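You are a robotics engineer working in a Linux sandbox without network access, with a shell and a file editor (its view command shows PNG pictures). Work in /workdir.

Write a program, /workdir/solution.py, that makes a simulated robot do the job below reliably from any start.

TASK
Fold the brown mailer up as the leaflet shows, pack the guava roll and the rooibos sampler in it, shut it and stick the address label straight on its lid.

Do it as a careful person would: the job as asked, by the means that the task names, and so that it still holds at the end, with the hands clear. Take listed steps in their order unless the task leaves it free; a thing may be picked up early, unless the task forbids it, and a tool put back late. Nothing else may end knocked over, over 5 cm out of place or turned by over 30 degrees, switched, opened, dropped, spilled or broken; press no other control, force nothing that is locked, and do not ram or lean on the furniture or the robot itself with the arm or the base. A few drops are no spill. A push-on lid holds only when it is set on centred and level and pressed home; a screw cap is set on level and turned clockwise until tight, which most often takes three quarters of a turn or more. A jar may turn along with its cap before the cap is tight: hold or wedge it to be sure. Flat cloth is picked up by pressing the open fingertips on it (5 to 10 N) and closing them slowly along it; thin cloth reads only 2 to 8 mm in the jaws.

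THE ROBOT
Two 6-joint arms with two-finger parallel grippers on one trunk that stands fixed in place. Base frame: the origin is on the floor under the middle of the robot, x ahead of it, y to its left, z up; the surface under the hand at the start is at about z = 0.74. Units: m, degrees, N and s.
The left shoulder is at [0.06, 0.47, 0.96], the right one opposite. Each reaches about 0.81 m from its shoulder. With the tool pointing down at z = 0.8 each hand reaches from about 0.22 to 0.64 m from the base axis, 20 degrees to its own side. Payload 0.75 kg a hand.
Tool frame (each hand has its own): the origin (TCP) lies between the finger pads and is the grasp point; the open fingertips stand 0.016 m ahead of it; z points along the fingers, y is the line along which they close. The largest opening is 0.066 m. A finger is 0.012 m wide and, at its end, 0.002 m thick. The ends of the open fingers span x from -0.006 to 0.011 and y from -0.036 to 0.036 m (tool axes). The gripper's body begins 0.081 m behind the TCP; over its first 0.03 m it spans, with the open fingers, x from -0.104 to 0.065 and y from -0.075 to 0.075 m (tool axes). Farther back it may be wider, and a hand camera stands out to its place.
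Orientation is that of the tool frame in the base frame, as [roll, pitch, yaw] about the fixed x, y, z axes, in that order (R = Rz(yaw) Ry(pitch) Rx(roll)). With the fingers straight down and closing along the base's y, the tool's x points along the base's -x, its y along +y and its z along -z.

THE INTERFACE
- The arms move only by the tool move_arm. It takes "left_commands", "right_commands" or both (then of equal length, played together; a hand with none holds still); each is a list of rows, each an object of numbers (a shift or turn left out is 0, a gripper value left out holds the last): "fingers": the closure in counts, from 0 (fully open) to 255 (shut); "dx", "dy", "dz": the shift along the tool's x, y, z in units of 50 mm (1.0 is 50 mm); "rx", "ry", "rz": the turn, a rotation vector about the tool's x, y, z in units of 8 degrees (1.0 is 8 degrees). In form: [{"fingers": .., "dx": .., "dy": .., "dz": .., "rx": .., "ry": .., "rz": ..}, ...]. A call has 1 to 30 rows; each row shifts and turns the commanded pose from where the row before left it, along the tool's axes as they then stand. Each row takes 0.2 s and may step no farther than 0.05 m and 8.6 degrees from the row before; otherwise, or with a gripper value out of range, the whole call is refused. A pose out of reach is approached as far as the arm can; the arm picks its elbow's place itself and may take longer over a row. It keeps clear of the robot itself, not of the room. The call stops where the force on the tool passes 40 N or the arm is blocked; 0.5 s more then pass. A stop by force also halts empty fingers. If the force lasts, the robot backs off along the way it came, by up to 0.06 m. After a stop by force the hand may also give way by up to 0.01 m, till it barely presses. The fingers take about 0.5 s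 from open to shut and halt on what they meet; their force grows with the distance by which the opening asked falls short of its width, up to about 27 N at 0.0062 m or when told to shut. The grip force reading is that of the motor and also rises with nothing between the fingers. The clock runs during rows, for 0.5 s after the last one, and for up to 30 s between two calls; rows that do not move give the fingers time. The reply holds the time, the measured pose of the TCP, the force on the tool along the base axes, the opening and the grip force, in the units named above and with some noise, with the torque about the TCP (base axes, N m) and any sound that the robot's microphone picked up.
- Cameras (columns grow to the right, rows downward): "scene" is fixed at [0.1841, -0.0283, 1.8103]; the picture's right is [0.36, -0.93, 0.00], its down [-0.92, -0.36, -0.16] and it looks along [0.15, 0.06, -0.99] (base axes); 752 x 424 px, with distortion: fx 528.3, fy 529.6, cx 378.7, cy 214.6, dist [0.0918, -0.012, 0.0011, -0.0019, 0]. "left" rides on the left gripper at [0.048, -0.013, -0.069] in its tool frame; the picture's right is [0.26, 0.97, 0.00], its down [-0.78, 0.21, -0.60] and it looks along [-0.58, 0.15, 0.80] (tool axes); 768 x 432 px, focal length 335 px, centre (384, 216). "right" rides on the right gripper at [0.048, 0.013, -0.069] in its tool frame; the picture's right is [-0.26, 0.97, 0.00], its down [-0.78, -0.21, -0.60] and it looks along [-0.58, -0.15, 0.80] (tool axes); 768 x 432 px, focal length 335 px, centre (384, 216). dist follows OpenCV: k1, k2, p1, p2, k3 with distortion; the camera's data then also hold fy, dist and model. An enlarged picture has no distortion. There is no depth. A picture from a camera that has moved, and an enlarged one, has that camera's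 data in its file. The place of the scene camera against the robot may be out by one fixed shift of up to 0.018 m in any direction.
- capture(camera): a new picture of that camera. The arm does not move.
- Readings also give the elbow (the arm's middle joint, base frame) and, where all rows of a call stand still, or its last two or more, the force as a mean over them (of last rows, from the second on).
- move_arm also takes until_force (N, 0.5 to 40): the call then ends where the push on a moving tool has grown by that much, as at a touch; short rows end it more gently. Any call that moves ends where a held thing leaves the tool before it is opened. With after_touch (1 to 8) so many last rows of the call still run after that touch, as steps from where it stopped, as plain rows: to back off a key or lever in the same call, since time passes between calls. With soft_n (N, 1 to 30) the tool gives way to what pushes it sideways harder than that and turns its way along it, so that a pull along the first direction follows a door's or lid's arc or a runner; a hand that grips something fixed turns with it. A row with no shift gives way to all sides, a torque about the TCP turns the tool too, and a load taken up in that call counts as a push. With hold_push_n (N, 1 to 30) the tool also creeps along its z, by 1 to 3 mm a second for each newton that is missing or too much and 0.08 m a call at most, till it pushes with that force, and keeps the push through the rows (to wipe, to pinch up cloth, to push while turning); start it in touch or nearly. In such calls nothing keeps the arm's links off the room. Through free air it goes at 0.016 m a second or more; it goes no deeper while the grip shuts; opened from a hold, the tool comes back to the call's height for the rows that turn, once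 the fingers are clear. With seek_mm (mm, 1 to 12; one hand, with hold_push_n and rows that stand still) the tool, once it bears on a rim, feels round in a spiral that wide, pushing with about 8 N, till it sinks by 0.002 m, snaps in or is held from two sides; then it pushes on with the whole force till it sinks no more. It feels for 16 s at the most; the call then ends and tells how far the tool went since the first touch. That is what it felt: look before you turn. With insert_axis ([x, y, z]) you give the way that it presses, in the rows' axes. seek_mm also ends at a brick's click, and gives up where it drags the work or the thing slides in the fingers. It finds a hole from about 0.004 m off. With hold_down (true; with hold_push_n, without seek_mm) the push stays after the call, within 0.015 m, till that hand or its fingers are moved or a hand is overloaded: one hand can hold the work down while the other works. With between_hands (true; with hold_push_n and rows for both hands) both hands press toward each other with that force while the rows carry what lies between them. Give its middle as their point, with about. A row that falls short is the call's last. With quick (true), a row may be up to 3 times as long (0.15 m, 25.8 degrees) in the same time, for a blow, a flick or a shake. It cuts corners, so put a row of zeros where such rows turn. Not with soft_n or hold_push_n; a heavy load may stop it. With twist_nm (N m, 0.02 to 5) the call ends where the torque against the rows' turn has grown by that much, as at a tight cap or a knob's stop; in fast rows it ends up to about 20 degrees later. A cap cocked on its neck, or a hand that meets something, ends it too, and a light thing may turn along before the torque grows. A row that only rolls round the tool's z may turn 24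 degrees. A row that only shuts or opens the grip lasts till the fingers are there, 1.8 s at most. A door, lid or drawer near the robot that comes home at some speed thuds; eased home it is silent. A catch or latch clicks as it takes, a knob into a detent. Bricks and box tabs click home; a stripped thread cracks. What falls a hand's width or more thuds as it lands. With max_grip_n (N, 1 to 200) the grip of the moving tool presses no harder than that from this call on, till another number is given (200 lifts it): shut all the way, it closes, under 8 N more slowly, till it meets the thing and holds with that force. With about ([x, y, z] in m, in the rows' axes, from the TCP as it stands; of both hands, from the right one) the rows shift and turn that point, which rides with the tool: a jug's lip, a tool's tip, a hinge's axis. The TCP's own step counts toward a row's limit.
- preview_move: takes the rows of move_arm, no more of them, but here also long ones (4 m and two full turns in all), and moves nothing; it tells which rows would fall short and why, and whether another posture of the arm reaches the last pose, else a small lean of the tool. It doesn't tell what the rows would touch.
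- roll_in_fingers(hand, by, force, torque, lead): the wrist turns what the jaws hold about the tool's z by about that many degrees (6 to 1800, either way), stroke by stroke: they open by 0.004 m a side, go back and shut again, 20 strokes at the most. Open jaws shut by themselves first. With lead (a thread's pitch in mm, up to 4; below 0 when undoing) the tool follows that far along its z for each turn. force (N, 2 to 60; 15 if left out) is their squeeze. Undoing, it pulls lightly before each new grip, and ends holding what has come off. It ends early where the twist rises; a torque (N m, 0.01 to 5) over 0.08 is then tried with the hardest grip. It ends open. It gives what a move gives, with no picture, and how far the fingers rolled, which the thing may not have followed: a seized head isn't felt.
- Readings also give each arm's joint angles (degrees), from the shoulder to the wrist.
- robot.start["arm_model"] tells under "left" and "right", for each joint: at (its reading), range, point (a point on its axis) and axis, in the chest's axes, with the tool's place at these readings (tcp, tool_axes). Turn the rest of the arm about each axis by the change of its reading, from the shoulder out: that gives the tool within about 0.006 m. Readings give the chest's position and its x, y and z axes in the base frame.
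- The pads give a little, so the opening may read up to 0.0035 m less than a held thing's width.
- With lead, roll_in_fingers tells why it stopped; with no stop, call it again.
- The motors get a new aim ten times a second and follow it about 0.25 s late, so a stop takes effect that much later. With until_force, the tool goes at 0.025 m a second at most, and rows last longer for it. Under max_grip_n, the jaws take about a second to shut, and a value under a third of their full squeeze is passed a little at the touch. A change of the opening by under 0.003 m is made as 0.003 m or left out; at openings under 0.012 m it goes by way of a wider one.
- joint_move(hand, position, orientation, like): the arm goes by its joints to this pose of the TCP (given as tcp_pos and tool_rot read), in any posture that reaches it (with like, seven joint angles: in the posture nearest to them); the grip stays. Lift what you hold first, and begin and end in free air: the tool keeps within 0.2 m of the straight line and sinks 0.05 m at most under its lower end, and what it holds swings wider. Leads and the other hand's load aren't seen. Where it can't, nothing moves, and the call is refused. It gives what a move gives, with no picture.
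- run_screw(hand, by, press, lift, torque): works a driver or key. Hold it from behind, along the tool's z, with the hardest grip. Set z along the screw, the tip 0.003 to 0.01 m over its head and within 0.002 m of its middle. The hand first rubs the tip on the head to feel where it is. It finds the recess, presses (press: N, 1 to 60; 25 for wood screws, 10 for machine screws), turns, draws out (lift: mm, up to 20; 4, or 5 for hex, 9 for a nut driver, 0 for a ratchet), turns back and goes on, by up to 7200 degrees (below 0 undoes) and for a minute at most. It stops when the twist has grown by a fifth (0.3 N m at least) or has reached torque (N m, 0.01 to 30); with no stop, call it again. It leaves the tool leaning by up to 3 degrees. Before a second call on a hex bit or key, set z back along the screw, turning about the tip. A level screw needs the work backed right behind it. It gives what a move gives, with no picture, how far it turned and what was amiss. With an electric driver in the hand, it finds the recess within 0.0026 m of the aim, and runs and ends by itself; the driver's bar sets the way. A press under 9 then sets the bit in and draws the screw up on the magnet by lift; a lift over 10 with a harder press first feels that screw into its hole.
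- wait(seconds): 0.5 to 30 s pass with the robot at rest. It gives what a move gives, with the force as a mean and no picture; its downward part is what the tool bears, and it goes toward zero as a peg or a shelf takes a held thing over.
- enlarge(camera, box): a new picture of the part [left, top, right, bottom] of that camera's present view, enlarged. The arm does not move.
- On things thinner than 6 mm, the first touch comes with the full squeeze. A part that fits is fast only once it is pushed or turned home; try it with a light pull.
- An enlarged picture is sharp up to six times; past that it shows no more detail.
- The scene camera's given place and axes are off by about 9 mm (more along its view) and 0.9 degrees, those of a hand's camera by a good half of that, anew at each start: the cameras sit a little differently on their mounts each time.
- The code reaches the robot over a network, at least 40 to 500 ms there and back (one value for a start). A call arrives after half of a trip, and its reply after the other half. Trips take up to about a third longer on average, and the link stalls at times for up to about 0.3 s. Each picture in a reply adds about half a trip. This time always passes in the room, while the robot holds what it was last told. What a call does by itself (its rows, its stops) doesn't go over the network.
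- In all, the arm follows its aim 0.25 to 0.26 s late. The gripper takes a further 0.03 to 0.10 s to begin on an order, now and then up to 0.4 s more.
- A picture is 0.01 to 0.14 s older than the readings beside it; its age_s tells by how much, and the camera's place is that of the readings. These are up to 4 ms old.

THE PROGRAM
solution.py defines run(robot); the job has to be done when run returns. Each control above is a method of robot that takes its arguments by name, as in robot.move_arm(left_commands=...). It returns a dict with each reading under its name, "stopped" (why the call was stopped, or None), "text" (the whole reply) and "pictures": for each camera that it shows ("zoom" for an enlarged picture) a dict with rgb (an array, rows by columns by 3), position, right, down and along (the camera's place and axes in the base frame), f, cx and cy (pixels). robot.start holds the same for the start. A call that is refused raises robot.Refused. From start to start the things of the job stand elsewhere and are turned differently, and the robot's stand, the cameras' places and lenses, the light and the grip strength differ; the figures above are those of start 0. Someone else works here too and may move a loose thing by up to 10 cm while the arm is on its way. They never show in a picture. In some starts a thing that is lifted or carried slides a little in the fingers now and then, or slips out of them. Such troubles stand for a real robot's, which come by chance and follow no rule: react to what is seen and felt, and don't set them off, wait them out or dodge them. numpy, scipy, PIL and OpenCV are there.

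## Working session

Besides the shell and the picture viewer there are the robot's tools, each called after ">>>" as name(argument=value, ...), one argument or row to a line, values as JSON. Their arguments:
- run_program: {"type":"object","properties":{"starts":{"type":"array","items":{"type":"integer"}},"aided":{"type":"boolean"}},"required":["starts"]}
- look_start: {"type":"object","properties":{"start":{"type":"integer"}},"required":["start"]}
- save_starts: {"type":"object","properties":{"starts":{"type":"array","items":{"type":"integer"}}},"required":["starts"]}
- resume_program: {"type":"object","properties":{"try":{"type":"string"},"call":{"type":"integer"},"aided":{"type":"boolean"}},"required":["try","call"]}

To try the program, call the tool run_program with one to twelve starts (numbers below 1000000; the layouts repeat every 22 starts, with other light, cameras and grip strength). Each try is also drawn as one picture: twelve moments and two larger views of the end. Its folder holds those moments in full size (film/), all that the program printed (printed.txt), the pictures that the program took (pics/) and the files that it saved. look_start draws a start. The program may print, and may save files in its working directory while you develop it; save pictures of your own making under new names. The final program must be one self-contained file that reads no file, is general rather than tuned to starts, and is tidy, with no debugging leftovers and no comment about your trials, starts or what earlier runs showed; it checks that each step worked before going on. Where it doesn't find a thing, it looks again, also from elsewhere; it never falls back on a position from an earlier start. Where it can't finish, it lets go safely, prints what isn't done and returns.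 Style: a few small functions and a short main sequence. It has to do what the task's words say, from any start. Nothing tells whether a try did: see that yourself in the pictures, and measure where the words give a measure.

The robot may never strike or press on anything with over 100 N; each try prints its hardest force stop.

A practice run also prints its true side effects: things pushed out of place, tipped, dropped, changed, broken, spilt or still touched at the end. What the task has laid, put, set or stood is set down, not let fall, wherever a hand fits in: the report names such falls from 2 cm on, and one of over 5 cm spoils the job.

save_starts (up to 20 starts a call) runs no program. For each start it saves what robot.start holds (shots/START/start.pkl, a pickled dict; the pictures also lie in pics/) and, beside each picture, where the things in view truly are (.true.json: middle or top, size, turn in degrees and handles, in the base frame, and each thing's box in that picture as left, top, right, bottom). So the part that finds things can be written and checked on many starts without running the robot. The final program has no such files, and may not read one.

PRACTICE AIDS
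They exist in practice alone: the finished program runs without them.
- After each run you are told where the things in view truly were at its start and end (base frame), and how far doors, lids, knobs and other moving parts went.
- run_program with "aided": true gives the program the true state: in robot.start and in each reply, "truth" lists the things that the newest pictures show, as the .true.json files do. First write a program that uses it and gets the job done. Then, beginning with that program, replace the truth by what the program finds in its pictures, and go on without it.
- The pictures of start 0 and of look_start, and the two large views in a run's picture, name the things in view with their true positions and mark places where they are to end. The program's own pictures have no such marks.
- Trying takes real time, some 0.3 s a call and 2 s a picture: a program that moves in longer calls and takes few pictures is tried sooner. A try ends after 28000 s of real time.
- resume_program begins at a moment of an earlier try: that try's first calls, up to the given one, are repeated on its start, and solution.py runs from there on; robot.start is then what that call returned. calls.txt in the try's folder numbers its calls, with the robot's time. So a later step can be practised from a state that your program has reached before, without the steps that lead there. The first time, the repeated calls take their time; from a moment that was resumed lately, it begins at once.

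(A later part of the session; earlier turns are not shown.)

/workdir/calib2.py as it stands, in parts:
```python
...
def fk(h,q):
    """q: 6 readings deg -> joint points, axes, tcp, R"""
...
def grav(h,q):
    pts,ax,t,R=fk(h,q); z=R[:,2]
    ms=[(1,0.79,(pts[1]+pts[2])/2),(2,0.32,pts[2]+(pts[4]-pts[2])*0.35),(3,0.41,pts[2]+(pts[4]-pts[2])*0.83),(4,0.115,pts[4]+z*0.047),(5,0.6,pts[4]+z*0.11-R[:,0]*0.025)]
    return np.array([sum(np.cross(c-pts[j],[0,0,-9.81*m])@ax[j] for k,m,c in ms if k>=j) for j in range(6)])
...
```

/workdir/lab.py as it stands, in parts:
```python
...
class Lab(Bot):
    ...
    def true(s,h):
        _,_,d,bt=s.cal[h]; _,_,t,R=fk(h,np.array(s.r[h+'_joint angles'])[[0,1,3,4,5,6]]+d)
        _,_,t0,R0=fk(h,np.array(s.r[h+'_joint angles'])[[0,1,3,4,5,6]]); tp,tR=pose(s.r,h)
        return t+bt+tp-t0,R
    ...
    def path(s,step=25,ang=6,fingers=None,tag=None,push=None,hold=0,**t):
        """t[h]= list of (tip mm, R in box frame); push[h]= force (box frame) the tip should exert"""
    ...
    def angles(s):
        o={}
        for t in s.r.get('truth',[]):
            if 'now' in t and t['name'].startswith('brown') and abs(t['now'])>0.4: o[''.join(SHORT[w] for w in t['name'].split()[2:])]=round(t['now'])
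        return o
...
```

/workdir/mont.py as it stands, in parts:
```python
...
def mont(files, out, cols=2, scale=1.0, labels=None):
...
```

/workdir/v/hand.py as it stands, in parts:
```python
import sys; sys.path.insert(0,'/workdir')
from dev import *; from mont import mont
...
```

```bash
mkdir -p /workdir/src /workdir/ck; cd /workdir
cat > src/a_geometry.py <<'E'
"""Fold the mailer, pack it, shut it and label it.

Lengths are millimetres, angles degrees, poses 4x4 matrices. The world frame is the robot's
base frame raised to the table top. The mailer's frame has its origin under the middle of its
floor, with u to its right, v toward its lid and w up.
"""
import cv2
import numpy as np
from scipy.ndimage import map_coordinates
from scipy.optimize import least_squares
from scipy.spatial.transform import Rotation

TABLE = np.array([0.0, 0.0, 740.0])
X, Y, Z = np.eye(3)
LEFT, RIGHT = -1, 1
FRONT, BACK = -1, 1


class Trouble(Exception):
    """A step did not go as planned."""


# ---------------------------------------------------------------- geometry

def vec(*parts):
    return np.array(parts, float)


def unit(v):
    return np.asarray(v, float) / np.linalg.norm(v)


def sin(degrees):
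    return np.sin(np.radians(degrees))


def cos(degrees):
    return np.cos(np.radians(degrees))


def wrap(degrees, period=360):
    return (degrees + period / 2) % period - period / 2


def spin(rotation_vector):
    return cv2.Rodrigues(np.radians(np.asarray(rotation_vector, float)))[0]


def spin_of(R):
    return Rotation.from_matrix(R).as_rotvec(degrees=True)


def pose(p=(0, 0, 0), R=np.eye(3)):
    T = np.eye(4)
    T[:3, :3], T[:3, 3] = R, p
    return T


def flat_pose(x, y, yaw):
    return pose((x, y, 0), spin(Z * yaw))


def yaw_of(T):
    return np.degrees(np.arctan2(T[1, 0], T[0, 0]))


def inverse(T):
    return pose(-T[:3, :3].T @ T[:3, 3], T[:3, :3].T)


def carry(T, points):
    return np.asarray(points, float) @ T[:3, :3].T + T[:3, 3]


def between(A, B, share):
    turn = spin_of(A[:3, :3].T @ B[:3, :3])
    return pose(A[:3, 3] + share * (B[:3, 3] - A[:3, 3]), A[:3, :3] @ spin(share * turn))


def steps_between(A, B, stride, swing):
    far = np.linalg.norm(B[:3, 3] - A[:3, 3]) / stride
    round_ = np.linalg.norm(spin_of(A[:3, :3].T @ B[:3, :3])) / swing
    return int(max(1, np.ceil(far), np.ceil(round_)))


def tool_axes(pointing, camera_side):
    z = unit(pointing)
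    y = unit(np.cross(z, camera_side))
    return np.stack([np.cross(y, z), y, z], 1)


def heading(azimuth):
    return vec(cos(azimuth), sin(azimuth), 0)


def level_jaws(azimuth, tilt):
    """Fingers leaning from straight down toward the azimuth, side by side, camera below."""
    return tool_axes(heading(azimuth) * sin(tilt) - Z * cos(tilt), -heading(azimuth) * cos(tilt) - Z * sin(tilt))


def stacked_jaws(azimuth, tilt, camera_side):
    """Fingers leaning toward the azimuth, one ahead of the other."""
    pointing = heading(azimuth) * sin(tilt) - Z * cos(tilt)
    across = heading(azimuth + 90)
    return tool_axes(pointing, across * np.sign(across @ camera_side))


def tip_at(point, R, gap=0, finger=Z):
    """TCP pose with a fingertip at the point: of jaws open by gap, the one on the side `finger`."""
    tip = vec(4.2, gap / 2 * np.sign(R[:, 1] @ finger), 15.5)
    return pose(np.asarray(point, float) - R @ tip, R)
E
cat > src/b_arms.py <<'E'
# ---------------------------------------------------------------- arms

OPEN = 66.0
JOINT_RANGE = np.array([[-175, -104, 2, -175, -105, -175], [175, 70, 178, 175, 126, 175]])
STIFFNESS = vec(160, 250, 350, 68, 50, 10) * 1000 * np.pi / 180  # N mm a degree


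class Arm:
    """Kinematics of one arm, and how its true pose differs from its readings."""

    def __init__(self, side):
        self.side = side
        self.name = "left" if side == LEFT else "right"
        self.shoulder = vec(60, -470 * side, 220)
        self.offsets = np.zeros(6)
        self.shift = np.zeros(3)
        self.mount = None
        self.command = self.goal = None
        self.sense = np.zeros(6)
        self.gap = OPEN

    def chain(self, q):
        """A point on each joint, the joints' axes, and the TCP's pose."""
        R = spin(Z * self.side * q[0])
        axes = [Z * self.side, R[:, 1], R[:, 1]]
        R = R @ spin(Y * q[1])
        elbow = self.shoulder + R @ vec(59.55, 0, 300)
        R = R @ spin(Y * (q[2] - 90)) @ spin(X * self.side * q[3])
        wrist = elbow + R[:, 0] * 300
        axes += [R[:, 0] * self.side, R[:, 1]]
        R = R @ spin(Y * q[4]) @ spin(X * self.side * q[5])
        axes.append(R[:, 0] * self.side)
        tcp = pose(wrist + R[:, 0] * 199.7, R @ spin(Y * 90))
        return np.array([self.shoulder] * 2 + [elbow] * 2 + [wrist] * 2), np.array(axes), tcp

    def solve(self, T):
        """Joint angles, elbow up, for a pose of the TCP."""
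        upper, crank = np.hypot(300, 59.55), np.arctan2(59.55, 300)
        w = T[:3, 3] - T[:3, 2] * 199.7 - self.shoulder
        span = np.linalg.norm(w)
        if span > upper + 299:
            raise Trouble(f"a pose is out of the {self.name} arm's reach")
        azimuth, rise = np.arctan2(w[1], w[0]), np.arcsin(w[2] / span)
        first = rise + np.arccos((upper ** 2 + span ** 2 - 300 ** 2) / (2 * upper * span))
        second = rise - np.arccos((300 ** 2 + span ** 2 - upper ** 2) / (600 * span))
        out = heading(np.degrees(azimuth))
        forearm, across = out * np.cos(second) + Z * np.sin(second), np.cross(Z, out)
        z, y = T[:3, 2], T[:3, 1]
        bend_axis = unit(np.cross(forearm, z))
        q = np.degrees([azimuth, np.pi / 2 - first - crank, first - second + crank,
                        np.arctan2(z @ across, -z @ np.cross(forearm, across)), np.arccos(z @ forearm),
                        np.arctan2(np.cross(bend_axis, y) @ z, bend_axis @ y)])
        return q * [self.side, 1, 1, self.side, 1, self.side]

    def joints_for(self, T):
        """The readings at which the TCP truly has this pose."""
        q = self.solve(pose(-self.shift) @ T) - self.offsets
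        if np.any(q < JOINT_RANGE[0] + 2) or np.any(q > JOINT_RANGE[1] - 2):
            raise Trouble(f"a pose is past a joint's stop of the {self.name} arm")
        return q

    def true_pose(self, q):
        return pose(self.shift) @ self.chain(q + self.offsets)[2]

    def weight_torques(self, q):
        points, axes, tcp = self.chain(q)
        shoulder, elbow, wrist = points[::2]
        masses = [(0.79, (shoulder + elbow) / 2), (0.32, elbow + 0.35 * (wrist - elbow)),
                  (0.41, elbow + 0.83 * (wrist - elbow)), (0.115, wrist + 47 * tcp[:3, 2]),
                  (0.6, wrist + 110 * tcp[:3, 2] - 25 * tcp[:3, 0])]
        return [sum(np.cross(c - points[j], -Z * 0.00981 * m) @ axes[j] for m, c in masses[j - 1:]) for j in (1, 3)]

    def command_for(self, q, before, push):
        """The pose to command so that, despite friction and sag, the joints get to q and exert the push."""
        self.sense = np.clip(self.sense + (q - before) / 0.15, -1, 1)
        lead = np.zeros(6)
        if push is not None:
            points, axes, tcp = self.chain(q)
            lead = np.cross(axes, tcp[:3, 3] + 15 * tcp[:3, 2] - points) @ push / STIFFNESS
            self.sense = vec(0, np.sign(lead[1]), 0, 0, 0, 0)
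        shoulder, roll = self.weight_torques(q)
        lead += vec(0, 0.72 - 0.18 * shoulder, -0.23 * (self.side == RIGHT), 1.5 * roll, 0, 0)
        lead += vec(0.18, 0.47 + 0.095 * shoulder, 0.47, 0.2, 0.28, 0.2) * self.sense
        return self.chain(q + lead)[2]


def row_between(A, B):
    step = inverse(A) @ B
    values = np.r_[step[:3, 3] / 50, spin_of(step[:3, :3]) / 8]
    return dict(zip(("dx", "dy", "dz", "rx", "ry", "rz"), map(float, values)))


def counts(gap):
    return int(round(np.clip(255 * (1 - gap / OPEN), 0, 255)))


class Rig:
    """Both arms, moved along true poses of their TCPs."""

    def __init__(self, robot):
        self.robot = robot
        self.reply = robot.start
        self.arms = {side: Arm(side) for side in (LEFT, RIGHT)}
        for side in self.arms:
            self.rebase(side)

    def read(self, side, what):
        return np.array(self.reply[f"{self.arms[side].name}_{what}"])

    def read_pose(self, side):
        R = Rotation.from_euler("xyz", self.read(side, "tool_rot"), degrees=True).as_matrix()
        return pose(self.read(side, "tcp_pos") * 1000 - TABLE, R)

    def joints(self, side):
        return self.read(side, "joint angles")[[0, 1, 3, 4, 5, 6]]

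    def where(self, side):
        arm, q = self.arms[side], self.joints(side)
        return pose(self.read_pose(side)[:3, 3] - arm.chain(q)[2][:3, 3]) @ arm.true_pose(q)

    def opening(self, side):
        return 1000 * float(self.read(side, "opening"))

    def rebase(self, side):
        self.arms[side].command, self.arms[side].goal = self.read_pose(side), self.where(side)

    def track(self, ways, stride, swing):
        """Cuts each hand's waypoints (pose, or pose and gap) into equally many short steps."""
        tracks = {side: [(self.arms[side].goal, self.arms[side].gap)] for side in ways}
        for i in range(max(map(len, ways.values()))):
            legs = {}
            for side, way in ways.items():
                end = way[min(i, len(way) - 1)]
                legs[side] = tracks[side][-1] + (end if isinstance(end, tuple) else (end, tracks[side][-1][1]))
            n = max(steps_between(A, B, stride, swing) for A, _, B, _ in legs.values())
            for side, (A, a, B, b) in legs.items():
                tracks[side] += [(between(A, B, k / n), a + (b - a) * k / n) for k in range(1, n + 1)]
        return tracks

    def move(self, ways, stride=30, swing=7, push=None, rest=0, **options):
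        """Moves the hands named in ways through their waypoints; push is a force for each to exert."""
        tracks = self.track(ways, stride, swing)
        joints = {side: [self.arms[side].joints_for(T) for T, _ in tracks[side]] for side in ways}
        rows = {side: [] for side in ways}
        for i in range(1, len(next(iter(tracks.values())))):
            aims = {side: self.arms[side].command_for(joints[side][i], joints[side][i - 1], push) for side in ways}
            n = max(steps_between(self.arms[side].command, aims[side], 49, 8.5) for side in ways)
            for side in ways:
                arm = self.arms[side]
                poses = [between(arm.command, aims[side], k / n) for k in range(n + 1)]
                rows[side] += [row_between(A, B) for A, B in zip(poses, poses[1:])]
                if tracks[side][i][1] != arm.gap:
                    rows[side][-n]["fingers"] = counts(tracks[side][i][1])
                arm.command, (arm.goal, arm.gap) = aims[side], tracks[side][i]
        self.play({side: rows[side] + [{}] * rest for side in ways}, **options)

    def play(self, rows, **options):
        for k in range(0, len(next(iter(rows.values()))), 30):
            batch = {self.arms[side].name + "_commands": rows[side][k:k + 30] for side in rows}
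            self.reply = self.robot.move_arm(**batch, **options)
            if self.reply["stopped"]:
                for side in rows:
                    self.rebase(side)
                raise Trouble(self.reply["stopped"])

    def jaws(self, side, gap, **options):
        self.arms[side].gap = gap
        self.play({side: [{"fingers": counts(gap)}]}, **options)

    def wait(self, seconds):
        self.reply = self.robot.wait(seconds=seconds)
E
cat > src/c_mailer.py <<'E'
# ---------------------------------------------------------------- the mailer

def mirrored(half):
    return half + [(-u, v) for u, v in half[::-1]]


def mailer_panels():
    """name: (parent, a point on its crease, the way it points when flat, outline when flat)."""
    panels = {
        "floor": (None, (0, 0), (1, 0), mirrored([(93.3, -56.6), (93.3, 56.6)])),
        ("wall", FRONT): ("floor", (0, -56.6), (0, -1),
                          mirrored([(3, -105.9), (8, -108.6), (11, -115.6), (90, -115.6), (90, -56.6)])),
        ("wall", BACK): ("floor", (0, 56.6), (0, 1), mirrored([(90, 56.6), (90, 115.6)])),
        "lid": (("wall", BACK), (0, 115.6), (0, 1), mirrored([(82.3, 115.6), (82.3, 225.1)])),
        "flap": ("lid", (0, 225.1), (0, 1),
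                 mirrored([(77.5, 225.1), (77.5, 256.5), (75.8, 264.8), (71.1, 271.9), (64, 276.6), (55.5, 278.3)])),
    }
    ear = [(90, 60.3), (139, 60.3), (143, 64), (143, 98), (120, 112), (90, 113.5)]
    wing = [(82.3, 116.8), (94, 120), (103, 126), (113, 135.5), (122.5, 148.5), (132.3, 165), (132.3, 201.5),
            (82.3, 219)]
    for s in (LEFT, RIGHT):
        def add(name, parent, outline, end=1):
            points = [(s * u, end * v) for u, v in outline][::s * end]
            panels[name] = (parent, (s * outline[0][0], 0), (s, 0), points)
        for end in (FRONT, BACK):
            add(("ear", s, end), ("wall", end), ear, end)
        add(("wing", s), "lid", wing)
        add(("outer", s), "floor", [(93.3, -58.2), (152.4, -58.2), (152.4, 58.2), (93.3, 58.2)])
        add(("top", s), ("outer", s), [(152.4, -54.2), (159.2, -54.2), (159.2, 54.2), (152.4, 54.2)])
        add(("inner", s), ("top", s), [(159.2, -54), (217.3, -51.3), (217.3, 51.3), (159.2, 54)])
    return panels


PANELS = mailer_panels()
CARD = 3.0


def panel_poses(angles):
    """For each panel, the pose that takes it from the flat blank to where these crease angles put it."""
    poses = {None: np.eye(4)}
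    for name, (parent, crease, way, _) in PANELS.items():
        R = spin(np.cross(vec(*way, 0), Z) * angles.get(name, 0))
        pivot = vec(*crease, CARD / 2)
        poses[name] = poses[parent] @ pose(pivot - R @ pivot, R)
    return poses
E
cat > build.py <<'E'
import glob,sys
def text(): return '\n\n'.join(open(f).read().rstrip()+'\n' for f in sorted(glob.glob('/workdir/src/*.py')))
if __name__=='__main__':
    open(sys.argv[1] if len(sys.argv)>1 else '/workdir/sol.py','w').write(text())
E
cat > check.py <<'E'
"""dev: clearances and sketches"""
from sol import *
np.set_printoptions(suppress=True,linewidth=200,precision=1)
def hexa(a,b,step=5):
    """surface points of a solid between two rectangles (x0,x1,y0,y1,z)"""
    P=[]; n=int(abs(a[4]-b[4])/step)+2
    for k,t in enumerate(np.linspace(0,1,n)):
        x0,x1,y0,y1,z=np.array(a)*(1-t)+np.array(b)*t
        xs=np.linspace(x0,x1,int(abs(x1-x0)/step)+2); ys=np.linspace(y0,y1,int(abs(y1-y0)/step)+2)
        P+=[(x,y,z) for i,x in enumerate(xs) for j,y in enumerate(ys) if k in(0,n-1) or i in(0,len(xs)-1) or j in(0,len(ys)-1)]
    return np.array(P,float)
def bx(x0,x1,y0,y1,z0,z1,step=7): return hexa((x0,x1,y0,y1,z0),(x0,x1,y0,y1,z1),step)
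_F=np.vstack([hexa((-1,9,0,2,15.5),(-28,28,0,26,-55),3),hexa((-22,22,0,26,-55),(-22,22,0,26,-72),6)])
_B={s:{'rail':bx(-20,20,-75,75,-72,-100),'cam':bx(22,62,s*13-13,s*13+13,-62,-95),'d405':np.vstack([bx(-110,-60,-21,21,-97,-140),bx(-60,-35,-18,18,-115,-137)]),'body':bx(-37,20,-30,30,-100,-135),'wrist':bx(-28,28,-28,28,-135,-228,10)} for s in(-1,1)}
def cloud(side,T,gap,arm=None):
    d={'f+':_F+[0,gap/2,0],'f-':(_F+[0,gap/2,0])*[1,-1,1],**_B[side]}
    d={k:carry(T,v) for k,v in d.items()}
    if arm is not None:
        pts=arm.chain(arm.solve(T))[0]; R=tool_axes(pts[4]-pts[2],Z+X*.01); d['fore']=carry(pose(pts[4],R),bx(-30,30,-32,32,20,-300,14))
    return d
def panel_dist(P,name,T):
    Q=carry(inverse(T),P); poly=np.array(PANELS[name][3],float); a=poly; e=np.roll(poly,-1,0)-a
    d=Q[:,None,:2]-a; t=np.clip((d*e).sum(2)/(e*e).sum(1),0,1); d2=np.linalg.norm(d-t[...,None]*e,axis=2).min(1)
    cr=((a[:,1]>Q[:,1:2])!=((a+e)[:,1]>Q[:,1:2]))&(Q[:,:1]<a[:,0]+e[:,0]*(Q[:,1:2]-a[:,1])/(e[:,1]+1e-9)); ins=cr.sum(1)%2==1
    dz=abs(Q[:,2]-1.5)-1.5
    return np.where(ins,np.where(dz<2,-np.minimum(d2,9)*(dz<0)+np.maximum(dz,0),dz),np.hypot(d2,np.maximum(dz,0)))
def nm(k): return k if isinstance(k,str) else k[0]+''.join(('L' if x<0 else 'R') if i==0 and k[0]!='wall' else ('f' if x<0 else 'b') for i,x in enumerate(k[1:]))
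ARMS={s:Arm(s) for s in(-1,1)}
def report(tag,B,angles,hands,lim=12):
    """hands: side -> (T in box frame, gap)"""
    from scipy.spatial import cKDTree
    out=[]; C={}
    for s,(T,g) in hands.items():
        n='LR'[s>0]
        try: q=ARMS[s].joints_for(B@T); pts=ARMS[s].chain(q)[0]; out.append(f'{n}: d{np.linalg.norm(pts[4]-pts[0]):.0f} q{np.round(q[3:]).astype(int)}')
        except Trouble as e: out.append(f'{n}: !!{e}'); C[s]=cloud(s,B@T,g); continue
        C[s]=cloud(s,B@T,g,ARMS[s])
    PP=panel_poses(angles)
    for s in C:
        n='LR'[s>0]
        for k,P in C[s].items():
            if k[0]!='f' or k=='fore':
                if P[:,2].min()<lim+3: out.append(f'{n}.{k}/table {P[:,2].min():.0f}')
            d=np.hypot(np.maximum(P[:,0]-190,0),np.maximum(P[:,2]-93,0)).min()
            if d<lim+15: out.append(f'{n}.{k}/plate {d:.0f}')
            for name in PANELS:
                if np.allclose(PP[name],np.eye(4)): continue
                d=panel_dist(P,name,B@PP[name]).min()
                if d<lim: out.append(f'{n}.{k}/{nm(name)} {d:.0f}')
    if len(C)==2:
        best=min((cKDTree(P).query(Q)[0].min(),a,b) for a,P in C[-1].items() for b,Q in C[1].items())
        if best[0]<lim+20: out.append(f'L.{best[1]}/R.{best[2]} {best[0]:.0f}')
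    print(tag,'|',', '.join(out))
def extent(B,side,T,gap,h):
    P=np.vstack(list(cloud(side,B@T,gap,ARMS[side]).values())); return carry(inverse(B),P[P[:,2]<h])
E
python build.py; python - <<'E'
import sys; sys.path.insert(0,'/workdir')
from check import *
import calib2,time
for s,h in((-1,'left'),(1,'right')):
    a=Arm(s); q=vec(30,20,70,25,80,-40); T=a.chain(q)[2]; pts,ax,t,R=calib2.fk(h,q)
    print(T[:3,3]+TABLE-t*1000,abs(T[:3,:3]-R).max(),a.solve(T),abs(a.chain(q)[1]-ax).max(),a.weight_torques(q),calib2.grav(h,q)[[1,3]])
t=time.time(); [a.command_for(a.joints_for(T),q,None) for _ in range(100)]; print((time.time()-t)/100)
B=flat_pose(335,0,-90)
def wing_pose(wall,lam,gam,s=70,d=25):
    es=vec(0,cos(lam),sin(lam)); n=vec(0,-sin(lam),cos(lam)); dd=vec(-cos(gam),0,0)+n*sin(gam)
    return tip_at(vec(-82.3,56.6+59*cos(wall),1.5+59*sin(wall))+es*s+dd*d, tool_axes(-dd,-es))
H=tip_at((190,0,3),level_jaws(180,35))
for w,l,g in((0,0,38),(15,12,25),(30,25,10),(60,52,0),(90,82,0),(120,112,0),(140,132,0),(150,142,0),(160,152,0),(160,152,-8)):
    report(f'{w} {l} {g}',B,{('wall',1):w,'lid':l-w},{-1:(wing_pose(w,l,g),3),1:(H,66)},lim=10) if 0 else 0
    T=wing_pose(w,l,g); report(f'{w} {l} {g}',B,{},{-1:(T,3)}); report('    ',B,{('wall',1):w,'lid':l-w},{1:(H,66)})
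E
```

```text
[ 0. -0.  0.] 3.3306690738754696e-16 [ 30.  20.  70.  25.  80. -40.] 3.3306690738754696e-16 [np.float64(6.530169379587929), np.float64(-0.36899124671193)] [ 6.53 -0.37]
[0. 0. 0.] 3.3306690738754696e-16 [ 30.  20.  70.  25.  80. -40.] 3.3306690738754696e-16 [np.float64(6.530169379587929), np.float64(-0.36899124671193)] [ 6.53 -0.37]
0.0005327582359313965
0 0 38 | L: d510 q[ 70  50 -26], L.rail/table 12
     | R: d320 q[  82   30 -135]
15 12 25 | L: d480 q[ 92  55 -57], L.rail/table 8
     | R: d320 q[  82   30 -135]
30 25 10 | L: d473 q[104  69 -80], L.rail/table 5
     | R: d320 q[  82   30 -135]
60 52 0 | L: d446 q[ 107   79 -111]
     | R: d320 q[  82   30 -135]
90 82 0 | L: d382 q[ 111   80 -148]
     | R: d320 q[  82   30 -135]
120 112 0 | L: d327 q[118  83 171]
     | R: d320 q[  82   30 -135]
140 132 0 | L: d306 q[122  87 142]
     | R: d320 q[  82   30 -135]
150 142 0 | L: d303 q[124  90 129], L.rail/table 5, L.d405/plate 23
     | R: d320 q[  82   30 -135]
160 152 0 | L: d305 q[125  92 115], L.rail/table -19, L.cam/table 4, L.d405/plate 0
     | R: d320 q[  82   30 -135]
160 152 -8 | L: d303 q[119  82 121], L.rail/table -5, L.d405/plate 5
     | R: d320 q[  82   30 -135]
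```

```bash
cd /workdir; python - <<'E'
import sys; sys.path.insert(0,'/workdir')
from check import *
B=flat_pose(330,0,-90)
def wing_pose(wall,lam,gam,dl,s=70,d=25):
    es=vec(0,cos(lam),sin(lam)); n=vec(0,-sin(lam),cos(lam)); dd=vec(-cos(gam),0,0)+n*sin(gam)
    return tip_at(vec(-82.3,56.6+59*cos(wall),1.5+59*sin(wall))+es*s+dd*d, tool_axes(-dd*cos(dl)-es*sin(dl),es))
for dl in(0,15,30):
  print(dl)
  for w,l,g in((0,0,38),(15,12,28),(30,25,15),(60,52,0),(90,82,0),(120,112,-8),(140,132,-8),(150,142,-8),(160,152,-8)):
    T=wing_pose(w,l,g,dl); report(f'{w} {l} {g}',B,{},{-1:(T,3)})
E
```

```text
0
0 0 38 | L: d498 q[ 72  49 152], L.rail/table 12
15 12 28 | L: d466 q[ 92  51 123], L.rail/table 13
30 25 15 | L: d452 q[105  64  98], L.rail/table 11
60 52 0 | L: d439 q[108  80  67], L.d405/table 5
90 82 0 | L: d379 q[112  81  30], L.d405/table 14
120 112 -8 | L: d351 q[107  81  -3], L.d405/table 11
140 132 -8 | L: d321 q[112  80 -31], L.d405/table 5
150 142 -8 | L: d311 q[116  81 -45], L.rail/table 13, L.d405/table 2
160 152 -8 | L: d306 q[119  82 -59], L.rail/table -9, L.d405/table -1
15
0 0 38 | L: d552 q[ 59  69 166], L.rail/table 7
15 12 28 | L: d518 q[ 71  64 142]
30 25 15 | L: d497 q[ 83  68 117]
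60 52 0 | L: d463 q[90 74 81]
90 82 0 | L: d378 q[101  66  41]
120 112 -8 | L: d325 q[108  64   1]
140 132 -8 | L: d282 q[126  66 -33]
150 142 -8 | L: d268 q[134  70 -50], L.rail/plate 20
160 152 -8 | L: d263 q[141  77 -65], L.rail/table 3, L.rail/plate 13, L.cam/plate 19, L.wrist/plate 11, L.fore/plate 15
30
0 0 38 | L: !!a pose is out of the left arm's reach, L.rail/table -0
15 12 28 | L: d573 q[ 60  83 157]
30 25 15 | L: d547 q[ 67  80 133]
60 52 0 | L: d496 q[72 75 96]
90 82 0 | L: d392 q[84 54 59]
120 112 -8 | L: d314 q[107  44  10]
140 132 -8 | L: d259 q[143  49 -36], L.rail/plate 18
150 142 -8 | L: d243 q[157  58 -55], L.rail/plate 0
160 152 -8 | L: d238 q[167  71 -69], L.f+/plate 20, L.rail/table 14, L.rail/plate 0, L.cam/plate 12, L.body/plate 0, L.wrist/plate 0, L.fore/plate 16
```

```bash
cd /workdir; cat > devh.py <<'E'
"""dev harness: truth-based box pose, logging, checkpoints"""
import sys,pickle,os,importlib
sys.path.insert(0,'/workdir')
import build; open('/workdir/sol.py','w').write(build.text())
from sol import *
import sol
from dev import thing,project as dproject
np.set_printoptions(suppress=True,linewidth=200,precision=1)
SHORT={'right':'R','left':'L','front':'f','back':'b','outer':'o','inner':'i','wall':'W','ear':'E','top':'T','lid':'Lid','wing':'G','tuck':'Tuck','flap':''}
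class Proxy:
    def __init__(s,robot,n=0): s._r=robot; s.n=n; s.start=robot.start; s.Refused=robot.Refused; s.truth={}; s.note(robot.start)
    def note(s,r):
        s.seen=[t['name'] for t in r.get('truth',[])]
        for t in r.get('truth',[]): s.truth[t['name']]=t
    def __getattr__(s,k):
        f=getattr(s._r,k)
        def g(**kw):
            s.n+=1; r=f(**kw)
            if k!='preview_move': s.note(r)
            return r
        return g
def true_box(tr):
    m=tr['brown mailer']; c=np.array(m['centre'][:2]); zs=[]; 
    for k,v in {' left outer wall':(-93.3,0),' right outer wall':(93.3,0),' front wall':(0,-56.6),' back wall':(0,56.6)}.items():
        t=tr.get('brown mailer'+k)
        if t and 'pivot' in t: zs.append(((np.array(t['pivot'][:2])-c)@[1,1j])*np.conj(complex(*v)))
    yaw=np.degrees(np.angle(sum(zs))) if zs else m['yaw']
    if abs(wrap(yaw-m['yaw']))>0.8: yaw=m['yaw']
    return flat_pose(*c*1000,yaw)
class Dev(Rig):
    def __init__(s,robot,ck=None):
        super().__init__(Proxy(robot)); s.shots=[]
        s.scene=pickle.load(open('/workdir/shots/21/start.pkl','rb'))['pictures']['scene']
        for side,h in((-1,'left'),(1,'right')):
            p,R,d,bt=pickle.load(open('/workdir/cal21.pkl','rb'))[h]; a=s.arms[side]; a.offsets=d; a.shift=bt*1000; a.mount=pose(p*1000,R); s.rebase(side)
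        if ck:
            n,arms,tr=pickle.load(open(f'/workdir/ck/{ck}.pkl','rb')); s.robot.n=n; s.robot.truth={**tr,**s.robot.truth}
            for k in arms: s.arms[k].__dict__.update(arms[k])
        s.locate()
    def locate(s): s.box=true_box({k:v for k,v in s.robot.truth.items() if k in s.robot.seen or k=='brown mailer'}); return s.box
    def mark(s,name):
        pickle.dump((s.robot.n,{k:a.__dict__ for k,a in s.arms.items()},s.robot.truth),open(f'/workdir/ck/{name}.pkl','wb')); print('CKPT',name,os.path.basename(os.getcwd()),'call',s.robot.n)
    def angles(s):
        return {''.join(SHORT[w] for w in k.split()[2:]):round(t['now']) for k,t in s.robot.truth.items() if k in s.robot.seen and 'now' in t and k.startswith('brown') and abs(t['now'])>0.6}
    def say(s,tag,*sides):
        m=s.robot.truth['brown mailer']; I=inverse(s.box); o=[]
        for k in sides:
            T=I@s.where(k); e=carry(T,(4.2,0,15.5))-carry(I@s.arms[k].goal,(4.2,0,15.5))
            o.append(f"{'LR'[k>0]} e{np.round(e).astype(int)} F{np.round(I[:3,:3]@s.read(k,'wrist_force')).astype(int)} g{s.opening(k):.0f}")
        print(f"[{s.reply['time']:.0f}] {tag}",*o,np.round(carry(I,np.array(m['centre'])*1000-TABLE)).astype(int),f"y{m['yaw']:.0f}"+(f" t{m['tilt']}" if m['tilt'] else ''),' '.join(f'{k}={v}' for k,v in sorted(s.angles().items())))
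    def go(s,ways,tag=None,**kw):
        B=s.box; f=lambda w:(B@w[0],w[1]) if isinstance(w,tuple) else B@w
        s.move({k:[f(w) for w in (v if isinstance(v,list) else [v])] for k,v in ways.items()},**kw)
        if tag is not None: s.say(tag,*ways)
    def zoom(s,c=(0,40,30),w=520):
        p=s.scene; P=(carry(s.box,c)+TABLE)/1000; q=dproject(p,P)[0]; w=w/1000*p['f']/np.linalg.norm(P-p['position']); h=w*424/752
        r=s.robot.enlarge(camera='scene',box=[int(x) for x in(q[0]-w/2,q[1]-h/2,q[0]+w/2,q[1]+h/2)]); s.keep('scene',r['pictures']['zoom'])
    def snap(s,side):
        h=s.arms[side].name; s.keep(h,s.robot.capture(camera=h)['pictures'][h])
    def keep(s,cam,p):
        s.shots.append(dict(cam=cam,pic=p,truth=dict(s.robot.truth),seen=s.robot.seen,where={k:s.where(k) for k in s.arms},gap={k:s.opening(k) for k in s.arms},q={k:s.joints(k) for k in s.arms}))
    def save(s):
        from mont import mont
        pickle.dump(s.shots,open('shots.pkl','wb'))
        if s.shots: mont([np.ascontiguousarray(x['pic']['rgb'][...,::-1]) for x in s.shots],'/workdir/v/last.png',2 if len(s.shots)<5 else 3,1 if len(s.shots)<5 else .68,list(range(len(s.shots))))
def runner(f,ck=None):
    def run(robot):
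        b=Dev(robot,ck)
        try: f(b)
        except Trouble as e: print('TROUBLE',e); b.say('',-1,1); b.zoom()
        finally: b.save()
    return run
E
cat > ops.py <<'E'
from devh import *
def press(b,side,uv,R,gap,z=3.5,f=13):
    b.go({side:(tip_at((*uv,z+25),R),gap)}); b.go({side:[tip_at((*uv,z+8),R)]}); b.go({side:tip_at((*uv,z+1),R)},stride=3); b.go({side:tip_at((*uv,z),R)},push=-Z*f)
def lift_off(b,side,dz=40):
    b.move({side:[pose(Z*dz)@b.arms[side].goal]})
def arc(H,out,th,r,off=0):
    return np.array(H,float)+(out*cos(th)+Z*sin(th))*r+(out*sin(th)-Z*cos(th))*off
def az_of(d): return np.degrees(np.arctan2(d[1],d[0]))
def edge_lift(b,side,H,out,r,cam,z0=1,top=50,ov=(14,9),n=6,tilt=8,leave=True):
    R=stacked_jaws(az_of(-out),tilt,cam); H=vec(*H,z0); P=lambda p:tip_at(p,R,OPEN,out)
    b.go({side:(P(arc(H,out,0,r+12)+Z*12),OPEN)}); b.go({side:P(arc(H,out,0,r+12)-Z*1.5)},stride=4)
    b.go({side:P(arc(H,out,0,r-ov[0])-Z*1.5)},stride=6)
    b.go({side:[P(arc(H,out,t,r-np.interp(t,[0,top],ov))) for t in np.linspace(0,top,n+1)[1:]]},tag='lifted')
    if leave: b.go({side:P(arc(H,out,top*.7,r+18))})
def wing_pose(wall,lam,gam,dl,s=70,d=25):
    es=vec(0,cos(lam),sin(lam)); n=vec(0,-sin(lam),cos(lam)); dd=vec(-cos(gam),0,0)+n*sin(gam)
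    return tip_at(vec(-82.3,56.6+59*cos(wall),1.5+59*sin(wall))+es*s+dd*d, tool_axes(-dd*cos(dl)-es*sin(dl),es))
def drag(b,to,u=125):
    R={s:level_jaws(90+90*s,25) for s in(-1,1)}; P=lambda z:{s:(tip_at((s*u,0,z),R[s]),0) for s in R}
    b.go(P(40)); b.go(P(12)); b.go(P(5),stride=3); b.go(P(4),push=-Z*10)
    b.box=to; b.go(P(4),push=-Z*10,stride=10,swing=2); b.go(P(40)); b.say('dragged'); b.locate()
E
cat > solution.py <<'E'
import sys; sys.path.insert(0,'/workdir')
from ops import *
def main(b):
    R1=level_jaws(150,30)
    b.go({1:(tip_at((20,185,100),R1),0),-1:tip_at((-145,180,100),stacked_jaws(0,8,Y))})
    b.zoom((-50,100,40),450); b.locate()
    press(b,1,(20,185),R1,0,4.5); b.locate()
    edge_lift(b,-1,(-82.3,185),-X,50,Y,1.5)
    R=stacked_jaws(0,52,Y); H=vec(-82.3,185,1.5); P=lambda t,r:tip_at(arc(H,-X,t,r),R,OPEN,-X)
    b.go({-1:[P(15,68),P(4,62)]}); b.go({-1:P(2,42)},stride=6,tag='under')
    b.go({-1:[P(15,40),P(28,36),P(36,24)]},stride=6,tag='up')
    b.go({-1:(wing_pose(0,0,38,0),0)},stride=11,rest=2,tag='pinch')
    lift_off(b,1); press(b,1,(190,0),level_jaws(180,35),OPEN,3); b.say('held',1); b.locate(); b.mark('pinched')
    for w,l,g,dl in((15,12,28,5),(30,25,15,10),(60,52,0,14),(90,82,-4,14),(120,112,-8,14),(140,132,-8,14),(152,144,-8,14)):
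        b.go({-1:wing_pose(w,l,g,dl)},tag=f'{w} {l} {g}',stride=15)
    b.zoom((-50,20,40),520)
    b.wait(8); b.say('wait')
    b.go({-1:[wing_pose(w,l,-8,14) for w,l in((140,132),(120,112),(105,97),(90,84))]},tag='back')
    b.jaws(-1,25); b.go({-1:wing_pose(90,84,0,14,d=85)},tag='out',rest=3)
    b.zoom((-50,60,40),450); b.mark('backwall')
run=runner(main)
E
```

```text
(no output)
```

>>> run_program(
  starts=[21],
  aided=true,
)

```text
start 21: the program ran to its end; ended at 18 s after 12 calls; force stops 0; side effects: parcel lid is still touched; picture: runs/031_start21/film.png
truly, at the start (base frame, m): brown mailer middle [0.325, -0.013, 0.741], turned -91.0 degrees; guava roll middle [0.374, 0.287, 0.748], turned 177.0 degrees; brown mailer inside top [0.329, -0.013, 0.743], turned -91.0 degrees; rooibos sampler middle [0.407, 0.42, 0.749], turned 110.0 degrees; address label middle [0.282, -0.319, 0.815], turned -119.0 degrees; brown mailer right outer wall middle [0.322, -0.136, 0.741], turned to -0.0 degrees (shut 90.0, open 0.0); brown mailer back wall middle [0.411, -0.015, 0.741], turned to -0.0 degrees (shut 90.0, open 0.0); brown mailer right back ear middle [0.407, -0.13, 0.741], turned to 0.0 degrees (shut 90.0, open 0.0); brown mailer right wall top middle [0.322, -0.169, 0.741], turned to 0.0 degrees (shut 90.0, open 0.0); brown mailer front wall middle [0.239, -0.011, 0.741], turned to 0.0 degrees (shut 90.0, open 0.0); brown mailer right front ear middle [0.238, -0.126, 0.741], turned to -0.0 degrees (shut 90.0, open 0.0); brown mailer right inner wall middle [0.321, -0.201, 0.741], turned to 0.0 degrees (shut 90.0, open 0.0); brown mailer right lid wing middle [0.494, -0.12, 0.741], turned to 0.0 degrees (shut 90.0,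 open 0.0); brown mailer lid middle [0.496, -0.017, 0.741], turned to -0.0 degrees (shut 90.0, open 0.0); brown mailer left outer wall middle [0.328, 0.11, 0.741], turned to -0.0 degrees (shut 90.0, open 0.0); brown mailer left back ear middle [0.412, 0.1, 0.741], turned to 0.0 degrees (shut 90.0, open 0.0)
truly, at the end (base frame, m): brown mailer middle [0.325, -0.012, 0.742], turned -92.0 degrees; guava roll middle [0.374, 0.287, 0.748], turned 177.0 degrees; brown mailer inside top [0.329, -0.012, 0.743], turned -92.0 degrees; rooibos sampler middle [0.407, 0.42, 0.749], turned 110.0 degrees; address label middle [0.282, -0.319, 0.815], turned -119.0 degrees; brown mailer lid middle [0.496, -0.018, 0.741], turned to 0.0 degrees (shut 90.0, open 0.0); brown mailer left lid wing middle [0.5, 0.085, 0.745], turned to 8.7 degrees (shut 90.0, open 0.0); brown mailer tuck flap middle [0.576, -0.021, 0.741], turned to 0.0 degrees (shut 90.0, open 0.0); brown mailer right lid wing middle [0.493, -0.122, 0.741], turned to 0.0 degrees (shut 90.0, open 0.0); brown mailer back wall middle [0.412, -0.015, 0.741], turned to -0.0 degrees (shut 90.0, open 0.0); brown mailer left back ear middle [0.414, 0.1, 0.742], turned to 0.0 degrees (shut 90.0, open 0.0); brown mailer right back ear middle [0.406, -0.13, 0.742], turned to 0.0 degrees (shut 90.0, open 0.0); brown mailer left outer wall middle [0.33, 0.111, 0.742], turned to 0.0 degrees (shut 90.0, open 0.0); brown mailer left wall top middle [0.331, 0.143, 0.742], turned to -0.0 degrees (shut 90.0, open 0.0); brown mailer left inner wall middle [0.332, 0.176, 0.742], turned to -0.0 degrees (shut 90.0, open 0.0); brown mailer right outer wall middle [0.321, -0.135, 0.742], turned to 0.0 degrees (shut 90.0, open 0.0)
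truly, parts that move: brown mailer right outer wall turns from 90 (shut) to 0 (open) degrees: -0 at the start, -0 to -0 on the way, 0 at the end; brown mailer back wall turns from 90 (shut) to 0 (open) degrees: -0 at the start, -0 to -0 on the way, -0 at the end; brown mailer right back ear turns from 90 (shut) to 0 (open) degrees: 0 at the start, 0 to 0 on the way, 0 at the end; brown mailer right wall top turns from 90 (shut) to 0 (open) degrees: 0 at the start, 0 to 0 on the way, 0 at the end; brown mailer front wall turns from 90 (shut) to 0 (open) degrees: 0 at the start, 0 to 0 on the way, 0 at the end; brown mailer right front ear turns from 90 (shut) to 0 (open) degrees: -0 at the start, -0 to -0 on the way, -0 at the end; brown mailer right inner wall turns from 90 (shut) to 0 (open) degrees: 0 at the start, 0 to 0 on the way, 0 at the end; brown mailer right lid wing turns from 90 (shut) to 0 (open) degrees: 0 at the start, 0 to 0 on the way, 0 at the end
[16] lifted L e[-4  4  0] F[-20 -21   2] g66 [-1  0  2] y-92 LLidG=9
TROUBLE a pose is past a joint's stop of the left arm
[17]  L e[ 1  3 -2] F[15 22 -4] g66 R e[2 1 0] F[ 4 -1 15] g0 [-1  0  2] y-92 LLidG=9
```

```bash
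cd /workdir; cat > dry.py <<'E'
"""dry run of solution.py on a perfect fake robot with clearance reports. usage: dry.py [ck]"""
import sys,pickle,os
sys.path.insert(0,'/workdir')
import devh; from devh import *
import check
class Fake:
    class Refused(Exception): pass
    def __init__(s,ck):
        r=pickle.load(open('/workdir/shots/21/start.pkl','rb')); s.r=dict(r); s.T={}
        import json,glob; s.r['truth']=json.load(open(glob.glob('/workdir/shots/21/pics/*scene.true.json')[0]))['things']
        if ck:
            n,arms,tr=pickle.load(open(f'/workdir/ck/{ck}.pkl','rb')); s.r['truth']=list(tr.values())
        s.start=s.r
    def move_arm(s,**k): return s.r
    def wait(s,**k): return s.r
    def joint_move(s,**k): return s.r
class Dry(Dev):
    assume={}
    def move(s,ways,**kw):
        tr=s.track(ways,kw.get('stride',30),kw.get('swing',7)); n=len(next(iter(tr.values()))); I=inverse(s.box)
        s.pending=getattr(s,'pending',[])+[{k:((I@tr[k][i][0],tr[k][i][1]) if k in tr else (I@s.arms[k].goal,s.arms[k].gap)) for k in s.arms} for i in sorted({n-1,n//2,n//4,3*n//4}-{0})]
        try: Rig.move(s,ways,**kw)
        except Trouble as e:
            for i in range(n):
                for k in tr:
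                    try: s.arms[k].joints_for(tr[k][i][0])
                    except Trouble:
                        print('FAIL step',i,'of',n,(I@tr[k][i][0])[:3,3],e)
                        try: print(s.arms[k].solve(tr[k][i][0]))
                        except Trouble: pass
                        import traceback; print([l.strip() for l in traceback.format_stack() if 'solution.py' in l or 'ops.py' in l]); sys.exit()
        s.moved=list(ways); s.flush(os.environ.get('ALL'))
    def flush(s,all_):
        import io,contextlib,traceback
        line=[f.lineno for f in traceback.extract_stack() if f.filename.endswith('solution.py')][-1:]
        for hs in s.pending:
            o=io.StringIO()
            with contextlib.redirect_stdout(o): check.report(str(line),s.box,s.assume,hs)
            t=o.getvalue().strip().split(' | ')[1].split(', '); w=[x for x in t if '/' in x and not(x[0]==('L' if -1 not in s.moved else 'R' if 1 not in s.moved else '') and '/R.' not in x)]
            d=max(int(x.split('d')[1].split()[0]) for x in t if x[1]==':')
            if all_: print(o.getvalue().strip())
            elif w or d>592: print(line,', '.join(w),f'd{d}' if d>592 else '')
        s.pending=[]
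    def say(s,*a): pass
    def zoom(s,*a): pass
    def snap(s,*a): pass
    def mark(s,*a): pass
    def save(s): pass
    def opening(s,k): return 2
    def where(s,k): return s.arms[k].goal if s.arms[k].goal is not None else Rig.where(s,k)
    def locate(s): return s.box if hasattr(s,'box') else Dev.locate(s)
    def expect(s,**a): s.assume={**s.assume,**{NAMES[k]:v for k,v in a.items()}}
NAMES={check.nm(k):k for k in PANELS}
devh.Dev=Dry
import solution
solution.run(Fake(getattr(solution,'CK',None)))
E
sed -i 's/    def mark(s,name):/    def expect(s,**a): pass\n    def mark(s,name):/' devh.py; python dry.py
```

```text
FAIL step 21 of 27 [-172.6  153.7  153.8] a pose is past a joint's stop of the left arm
[ 33.7  36.8  67.2   7.9  74.1 176. ]
['File "/workdir/solution.py", line 5, in main\n    b.go({1:(tip_at((20,185,100),R1),0),-1:tip_at((-145,180,100),stacked_jaws(0,8,Y))})', 'File "/workdir/dry.py", line 31, in move\n    import traceback; print([l.strip() for l in traceback.format_stack() if \'solution.py\' in l or \'ops.py\' in l]); sys.exit()']
```

```bash
cd /workdir; python - <<'E'
import re
s=open('src/b_arms.py').read()
s=s.replace('''        rows = {side: [] for side in ways}
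        for i in range(1, len(next''','''        if any(np.abs(np.diff(q, axis=0)).max() > 60 for q in joints.values()):
            raise Trouble("a wrist would have to swing round on the way")
        rows = {side: [] for side in ways}
        for i in range(1, len(next''')
s=s.replace('''    def play(self, rows''','''    def swing(self, ends):
        """Takes hands to these poses through free air, with each joint turning evenly."""
        ways = {}
        for side, end in ends.items():
            arm = self.arms[side]
            T, gap = end if isinstance(end, tuple) else (end, arm.gap)
            ways[side] = arm.joints_for(arm.goal), arm.joints_for(T), gap
        n = int(max(np.max(np.abs(b - a) / [4, 4, 4, 6, 6, 7]) for a, b, _ in ways.values())) + 1
        self.move({side: [(self.arms[side].true_pose(q), gap) for q in np.linspace(a, b, n + 1)[1:]]
                   for side, (a, b, gap) in ways.items()}, stride=60, swing=12)

    def play(self, rows''')
open('src/b_arms.py','w').write(s)
s=open('devh.py').read()
s=s.replace("    def zoom(s,c=","    def fly(s,ends): s.swing({k:((s.box@w[0],w[1]) if isinstance(w,tuple) else s.box@w) for k,w in ends.items()})\n    def zoom(s,c=")
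open('devh.py','w').write(s)
s=open('dry.py').read()
s=s.replace("        s.moved=list","            print('FAIL',e); raise\n        s.moved=list")
open('dry.py','w').write(s)
s=open('solution.py').read()
s=s.replace("b.go({1:(tip_at((20,185,100),R1),0),-1:tip_at((-145,180,100),stacked_jaws(0,8,Y))})","b.fly({1:(tip_at((20,185,100),R1),0),-1:tip_at((-145,180,100),stacked_jaws(0,8,-Y))})")
s=s.replace("-X,50,Y,1.5","-X,50,-Y,1.5")
s=s.replace("    b.go({-1:[P(15,68),P(4,62)]});","    lift_off(b,-1,60); b.fly({-1:pose(Z*70)@P(15,68)}); b.go({-1:[P(15,68),P(4,62)]});")
open('solution.py','w').write(s)
E
python dry.py
```

```text
[8] L.rail/R.d405 31 
[8] L.rail/R.d405 31 
[8] L.rail/R.d405 28 
[8] L.rail/R.d405 25 
[8] L.rail/R.d405 19 
[8] L.rail/R.d405 10 
[8] L.rail/R.d405 3 d593
[8] L.rail/R.d405 1 d595
[8] L.rail/R.d405 5 
[8] L.rail/R.d405 18 
[10] L.rail/R.d405 20 
[12] L.rail/table 12 
[15] L.rail/table 13 
[15] L.rail/table 14 
[15] L.rail/plate 26 
[15] L.rail/plate 20 
```

```bash
cd /workdir; sed -i 's/level_jaws(150,30)/level_jaws(150,40)/; s/(20,185/(35,185/g' solution.py; python dry.py
```

```text
[8]  d593
[8] L.rail/R.d405 29 d595
[12] L.rail/table 12 
[15] L.rail/table 13 
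[15] L.rail/table 14 
[15] L.rail/plate 26 
[15] L.rail/plate 20 
```

>>> run_program(
  starts=[21],
  aided=true,
)

```text
start 21: the program ran to its end; ended at 38 s after 22 calls; force stops 1, the hardest at 59 N; side effects: parcel label feed is still touched; parcel left dust is still touched; picture: runs/032_start21/film.png
truly, at the start (base frame, m): brown mailer middle [0.325, -0.013, 0.741], turned -91.0 degrees; guava roll middle [0.374, 0.287, 0.748], turned 177.0 degrees; brown mailer inside top [0.329, -0.013, 0.743], turned -91.0 degrees; rooibos sampler middle [0.407, 0.42, 0.749], turned 110.0 degrees; address label middle [0.282, -0.319, 0.815], turned -119.0 degrees; brown mailer right outer wall middle [0.322, -0.136, 0.741], turned to -0.0 degrees (shut 90.0, open 0.0); brown mailer back wall middle [0.411, -0.015, 0.741], turned to -0.0 degrees (shut 90.0, open 0.0); brown mailer right back ear middle [0.407, -0.13, 0.741], turned to 0.0 degrees (shut 90.0, open 0.0); brown mailer right wall top middle [0.322, -0.169, 0.741], turned to 0.0 degrees (shut 90.0, open 0.0); brown mailer front wall middle [0.239, -0.011, 0.741], turned to 0.0 degrees (shut 90.0, open 0.0); brown mailer right front ear middle [0.238, -0.126, 0.741], turned to -0.0 degrees (shut 90.0, open 0.0); brown mailer right inner wall middle [0.321, -0.201, 0.741], turned to 0.0 degrees (shut 90.0, open 0.0); brown mailer right lid wing middle [0.494, -0.12, 0.741], turned to 0.0 degrees (shut 90.0, open 0.0); brown mailer lid middle [0.496, -0.017, 0.741], turned to -0.0 degrees (shut 90.0, open 0.0); brown mailer left outer wall middle [0.328, 0.11, 0.741], turned to -0.0 degrees (shut 90.0, open 0.0); brown mailer left back ear middle [0.412, 0.1, 0.741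], turned to 0.0 degrees (shut 90.0, open 0.0)
truly, at the end (base frame, m): brown mailer middle [0.326, -0.01, 0.742], turned -93.0 degrees; guava roll middle [0.374, 0.287, 0.748], turned 177.0 degrees; brown mailer inside top [0.33, -0.011, 0.743], turned -93.0 degrees; rooibos sampler middle [0.407, 0.42, 0.749], turned 110.0 degrees; address label middle [0.282, -0.32, 0.815], turned -119.0 degrees; brown mailer left lid wing middle [0.502, 0.081, 0.755], turned to 37.2 degrees (shut 90.0, open 0.0); brown mailer right inner wall middle [0.318, -0.198, 0.742], turned to -0.0 degrees (shut 90.0, open 0.0); brown mailer right wall top middle [0.319, -0.166, 0.742], turned to 0.0 degrees (shut 90.0, open 0.0); brown mailer right outer wall middle [0.321, -0.133, 0.742], turned to 0.2 degrees (shut 90.0, open 0.0); brown mailer left back ear middle [0.416, 0.1, 0.742], turned to 0.0 degrees (shut 90.0, open 0.0); brown mailer right back ear middle [0.406, -0.129, 0.742], turned to 0.2 degrees (shut 90.0, open 0.0); brown mailer lid middle [0.497, -0.018, 0.741], turned to -0.0 degrees (shut 90.0, open 0.0); brown mailer right front ear middle [0.237, -0.121, 0.742], turned to 0.2 degrees (shut 90.0, open 0.0); brown mailer tuck flap middle [0.577, -0.022, 0.742], turned to 0.1 degrees (shut 90.0, open 0.0); label feeder middle [0.319, -0.34, 0.777], turned -119.0 degrees; brown mailer back wall middle [0.412, -0.014, 0.742], turned to -0.0 degrees (shut 90.0, open 0.0)
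truly, parts that move: brown mailer right outer wall turns from 90 (shut) to 0 (open) degrees: -0 at the start, -0 to 0.2 on the way, 0.2 at the end; brown mailer back wall turns from 90 (shut) to 0 (open) degrees: -0 at the start, -0.1 to -0 on the way, -0 at the end; brown mailer right back ear turns from 90 (shut) to 0 (open) degrees: 0 at the start, 0 to 0.2 on the way, 0.2 at the end; brown mailer right wall top turns from 90 (shut) to 0 (open) degrees: 0 at the start, 0 to 0 on the way, 0 at the end; brown mailer front wall turns from 90 (shut) to 0 (open) degrees: 0 at the start, 0 to 0 on the way, 0 at the end; brown mailer right front ear turns from 90 (shut) to 0 (open) degrees: -0 at the start, -0 to 0.2 on the way, 0.2 at the end; brown mailer right inner wall turns from 90 (shut) to 0 (open) degrees: 0 at the start, 0 to 0 on the way, -0 at the end; brown mailer right lid wing turns from 90 (shut) to 0 (open) degrees: 0 at the start, 0 to 0.2 on the way, 0.2 at the end
[15] lifted L e[-13   5  -4] F[-23 -24   3] g66 [-2  1  2] y-92 LLidG=35
[29] under L e[ 0 -1  0] F[ -6 -12   5] g66 [-2  1  2] y-92 LLidG=11
[31] up L e[-5  0 -4] F[ -9 -13   5] g66 [-2  1  2] y-92 LLidG=28
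[33] pinch L e[0 1 2] F[2 2 4] g2 [-2  2  2] y-92 LLidG=38
TROUBLE stopped in row 1 (right hand): the force on the tool passed its limit at 59 N (the readings are from after the stop); the commanded pose is now the measured one
[37]  L e[0 0 1] F[-1  1  1] g2 R e[0 0 0] F[-1 -3  1] g66 [-3  1  2] y-93 LLidG=37
```

```bash
cd /workdir; python - <<'E'
s=open('check.py').read()
s=s.replace("def report(","""OBST={'feeder':(flat_pose(319,-340,-119),(60,59,76)),'label':(flat_pose(282,-319,-119),(30,41,76)),'guava':(flat_pose(374,287,177),(63,20,17)),'rooibos':(flat_pose(407,420,110),(48,23,18))}
def box_dist(P,T,h):
    Q=carry(inverse(T),P); Q[:,:2]=abs(Q[:,:2]); return np.linalg.norm(np.maximum(Q-h,0),axis=1).min()
def report(""")
s=s.replace("            for name in PANELS:","""            for o,(T,h) in OBST.items():
                d=box_dist(P,T,h)
                if d<lim+5: out.append(f'{n}.{k}/{o} {d:.0f}')
            for name in PANELS:""")
open('check.py','w').write(s)
s=open('solution.py').read()
s=s.replace("lift_off(b,1); press(b,1,(190,0),level_jaws(180,35),OPEN,3)","lift_off(b,1); b.fly({1:tip_at((205,0,70),level_jaws(0,0))}); press(b,1,(205,0),level_jaws(0,0),OPEN,3)")
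open('solution.py','w').write(s)
E
python dry.py
```

```text
[8]  d593
[8] L.rail/R.d405 29 d595
[12] L.rail/table 12 
[13] R.f-/feeder 14 
[13] R.f-/feeder 14 
[13] R.f-/feeder 13 
[13] R.f-/feeder 13 
[13] R.f-/feeder 13 
[15] L.rail/table 13 
[15] L.rail/table 14 
[15] L.rail/plate 26 
[15] L.rail/plate 20, L.d405/guava 15 
```

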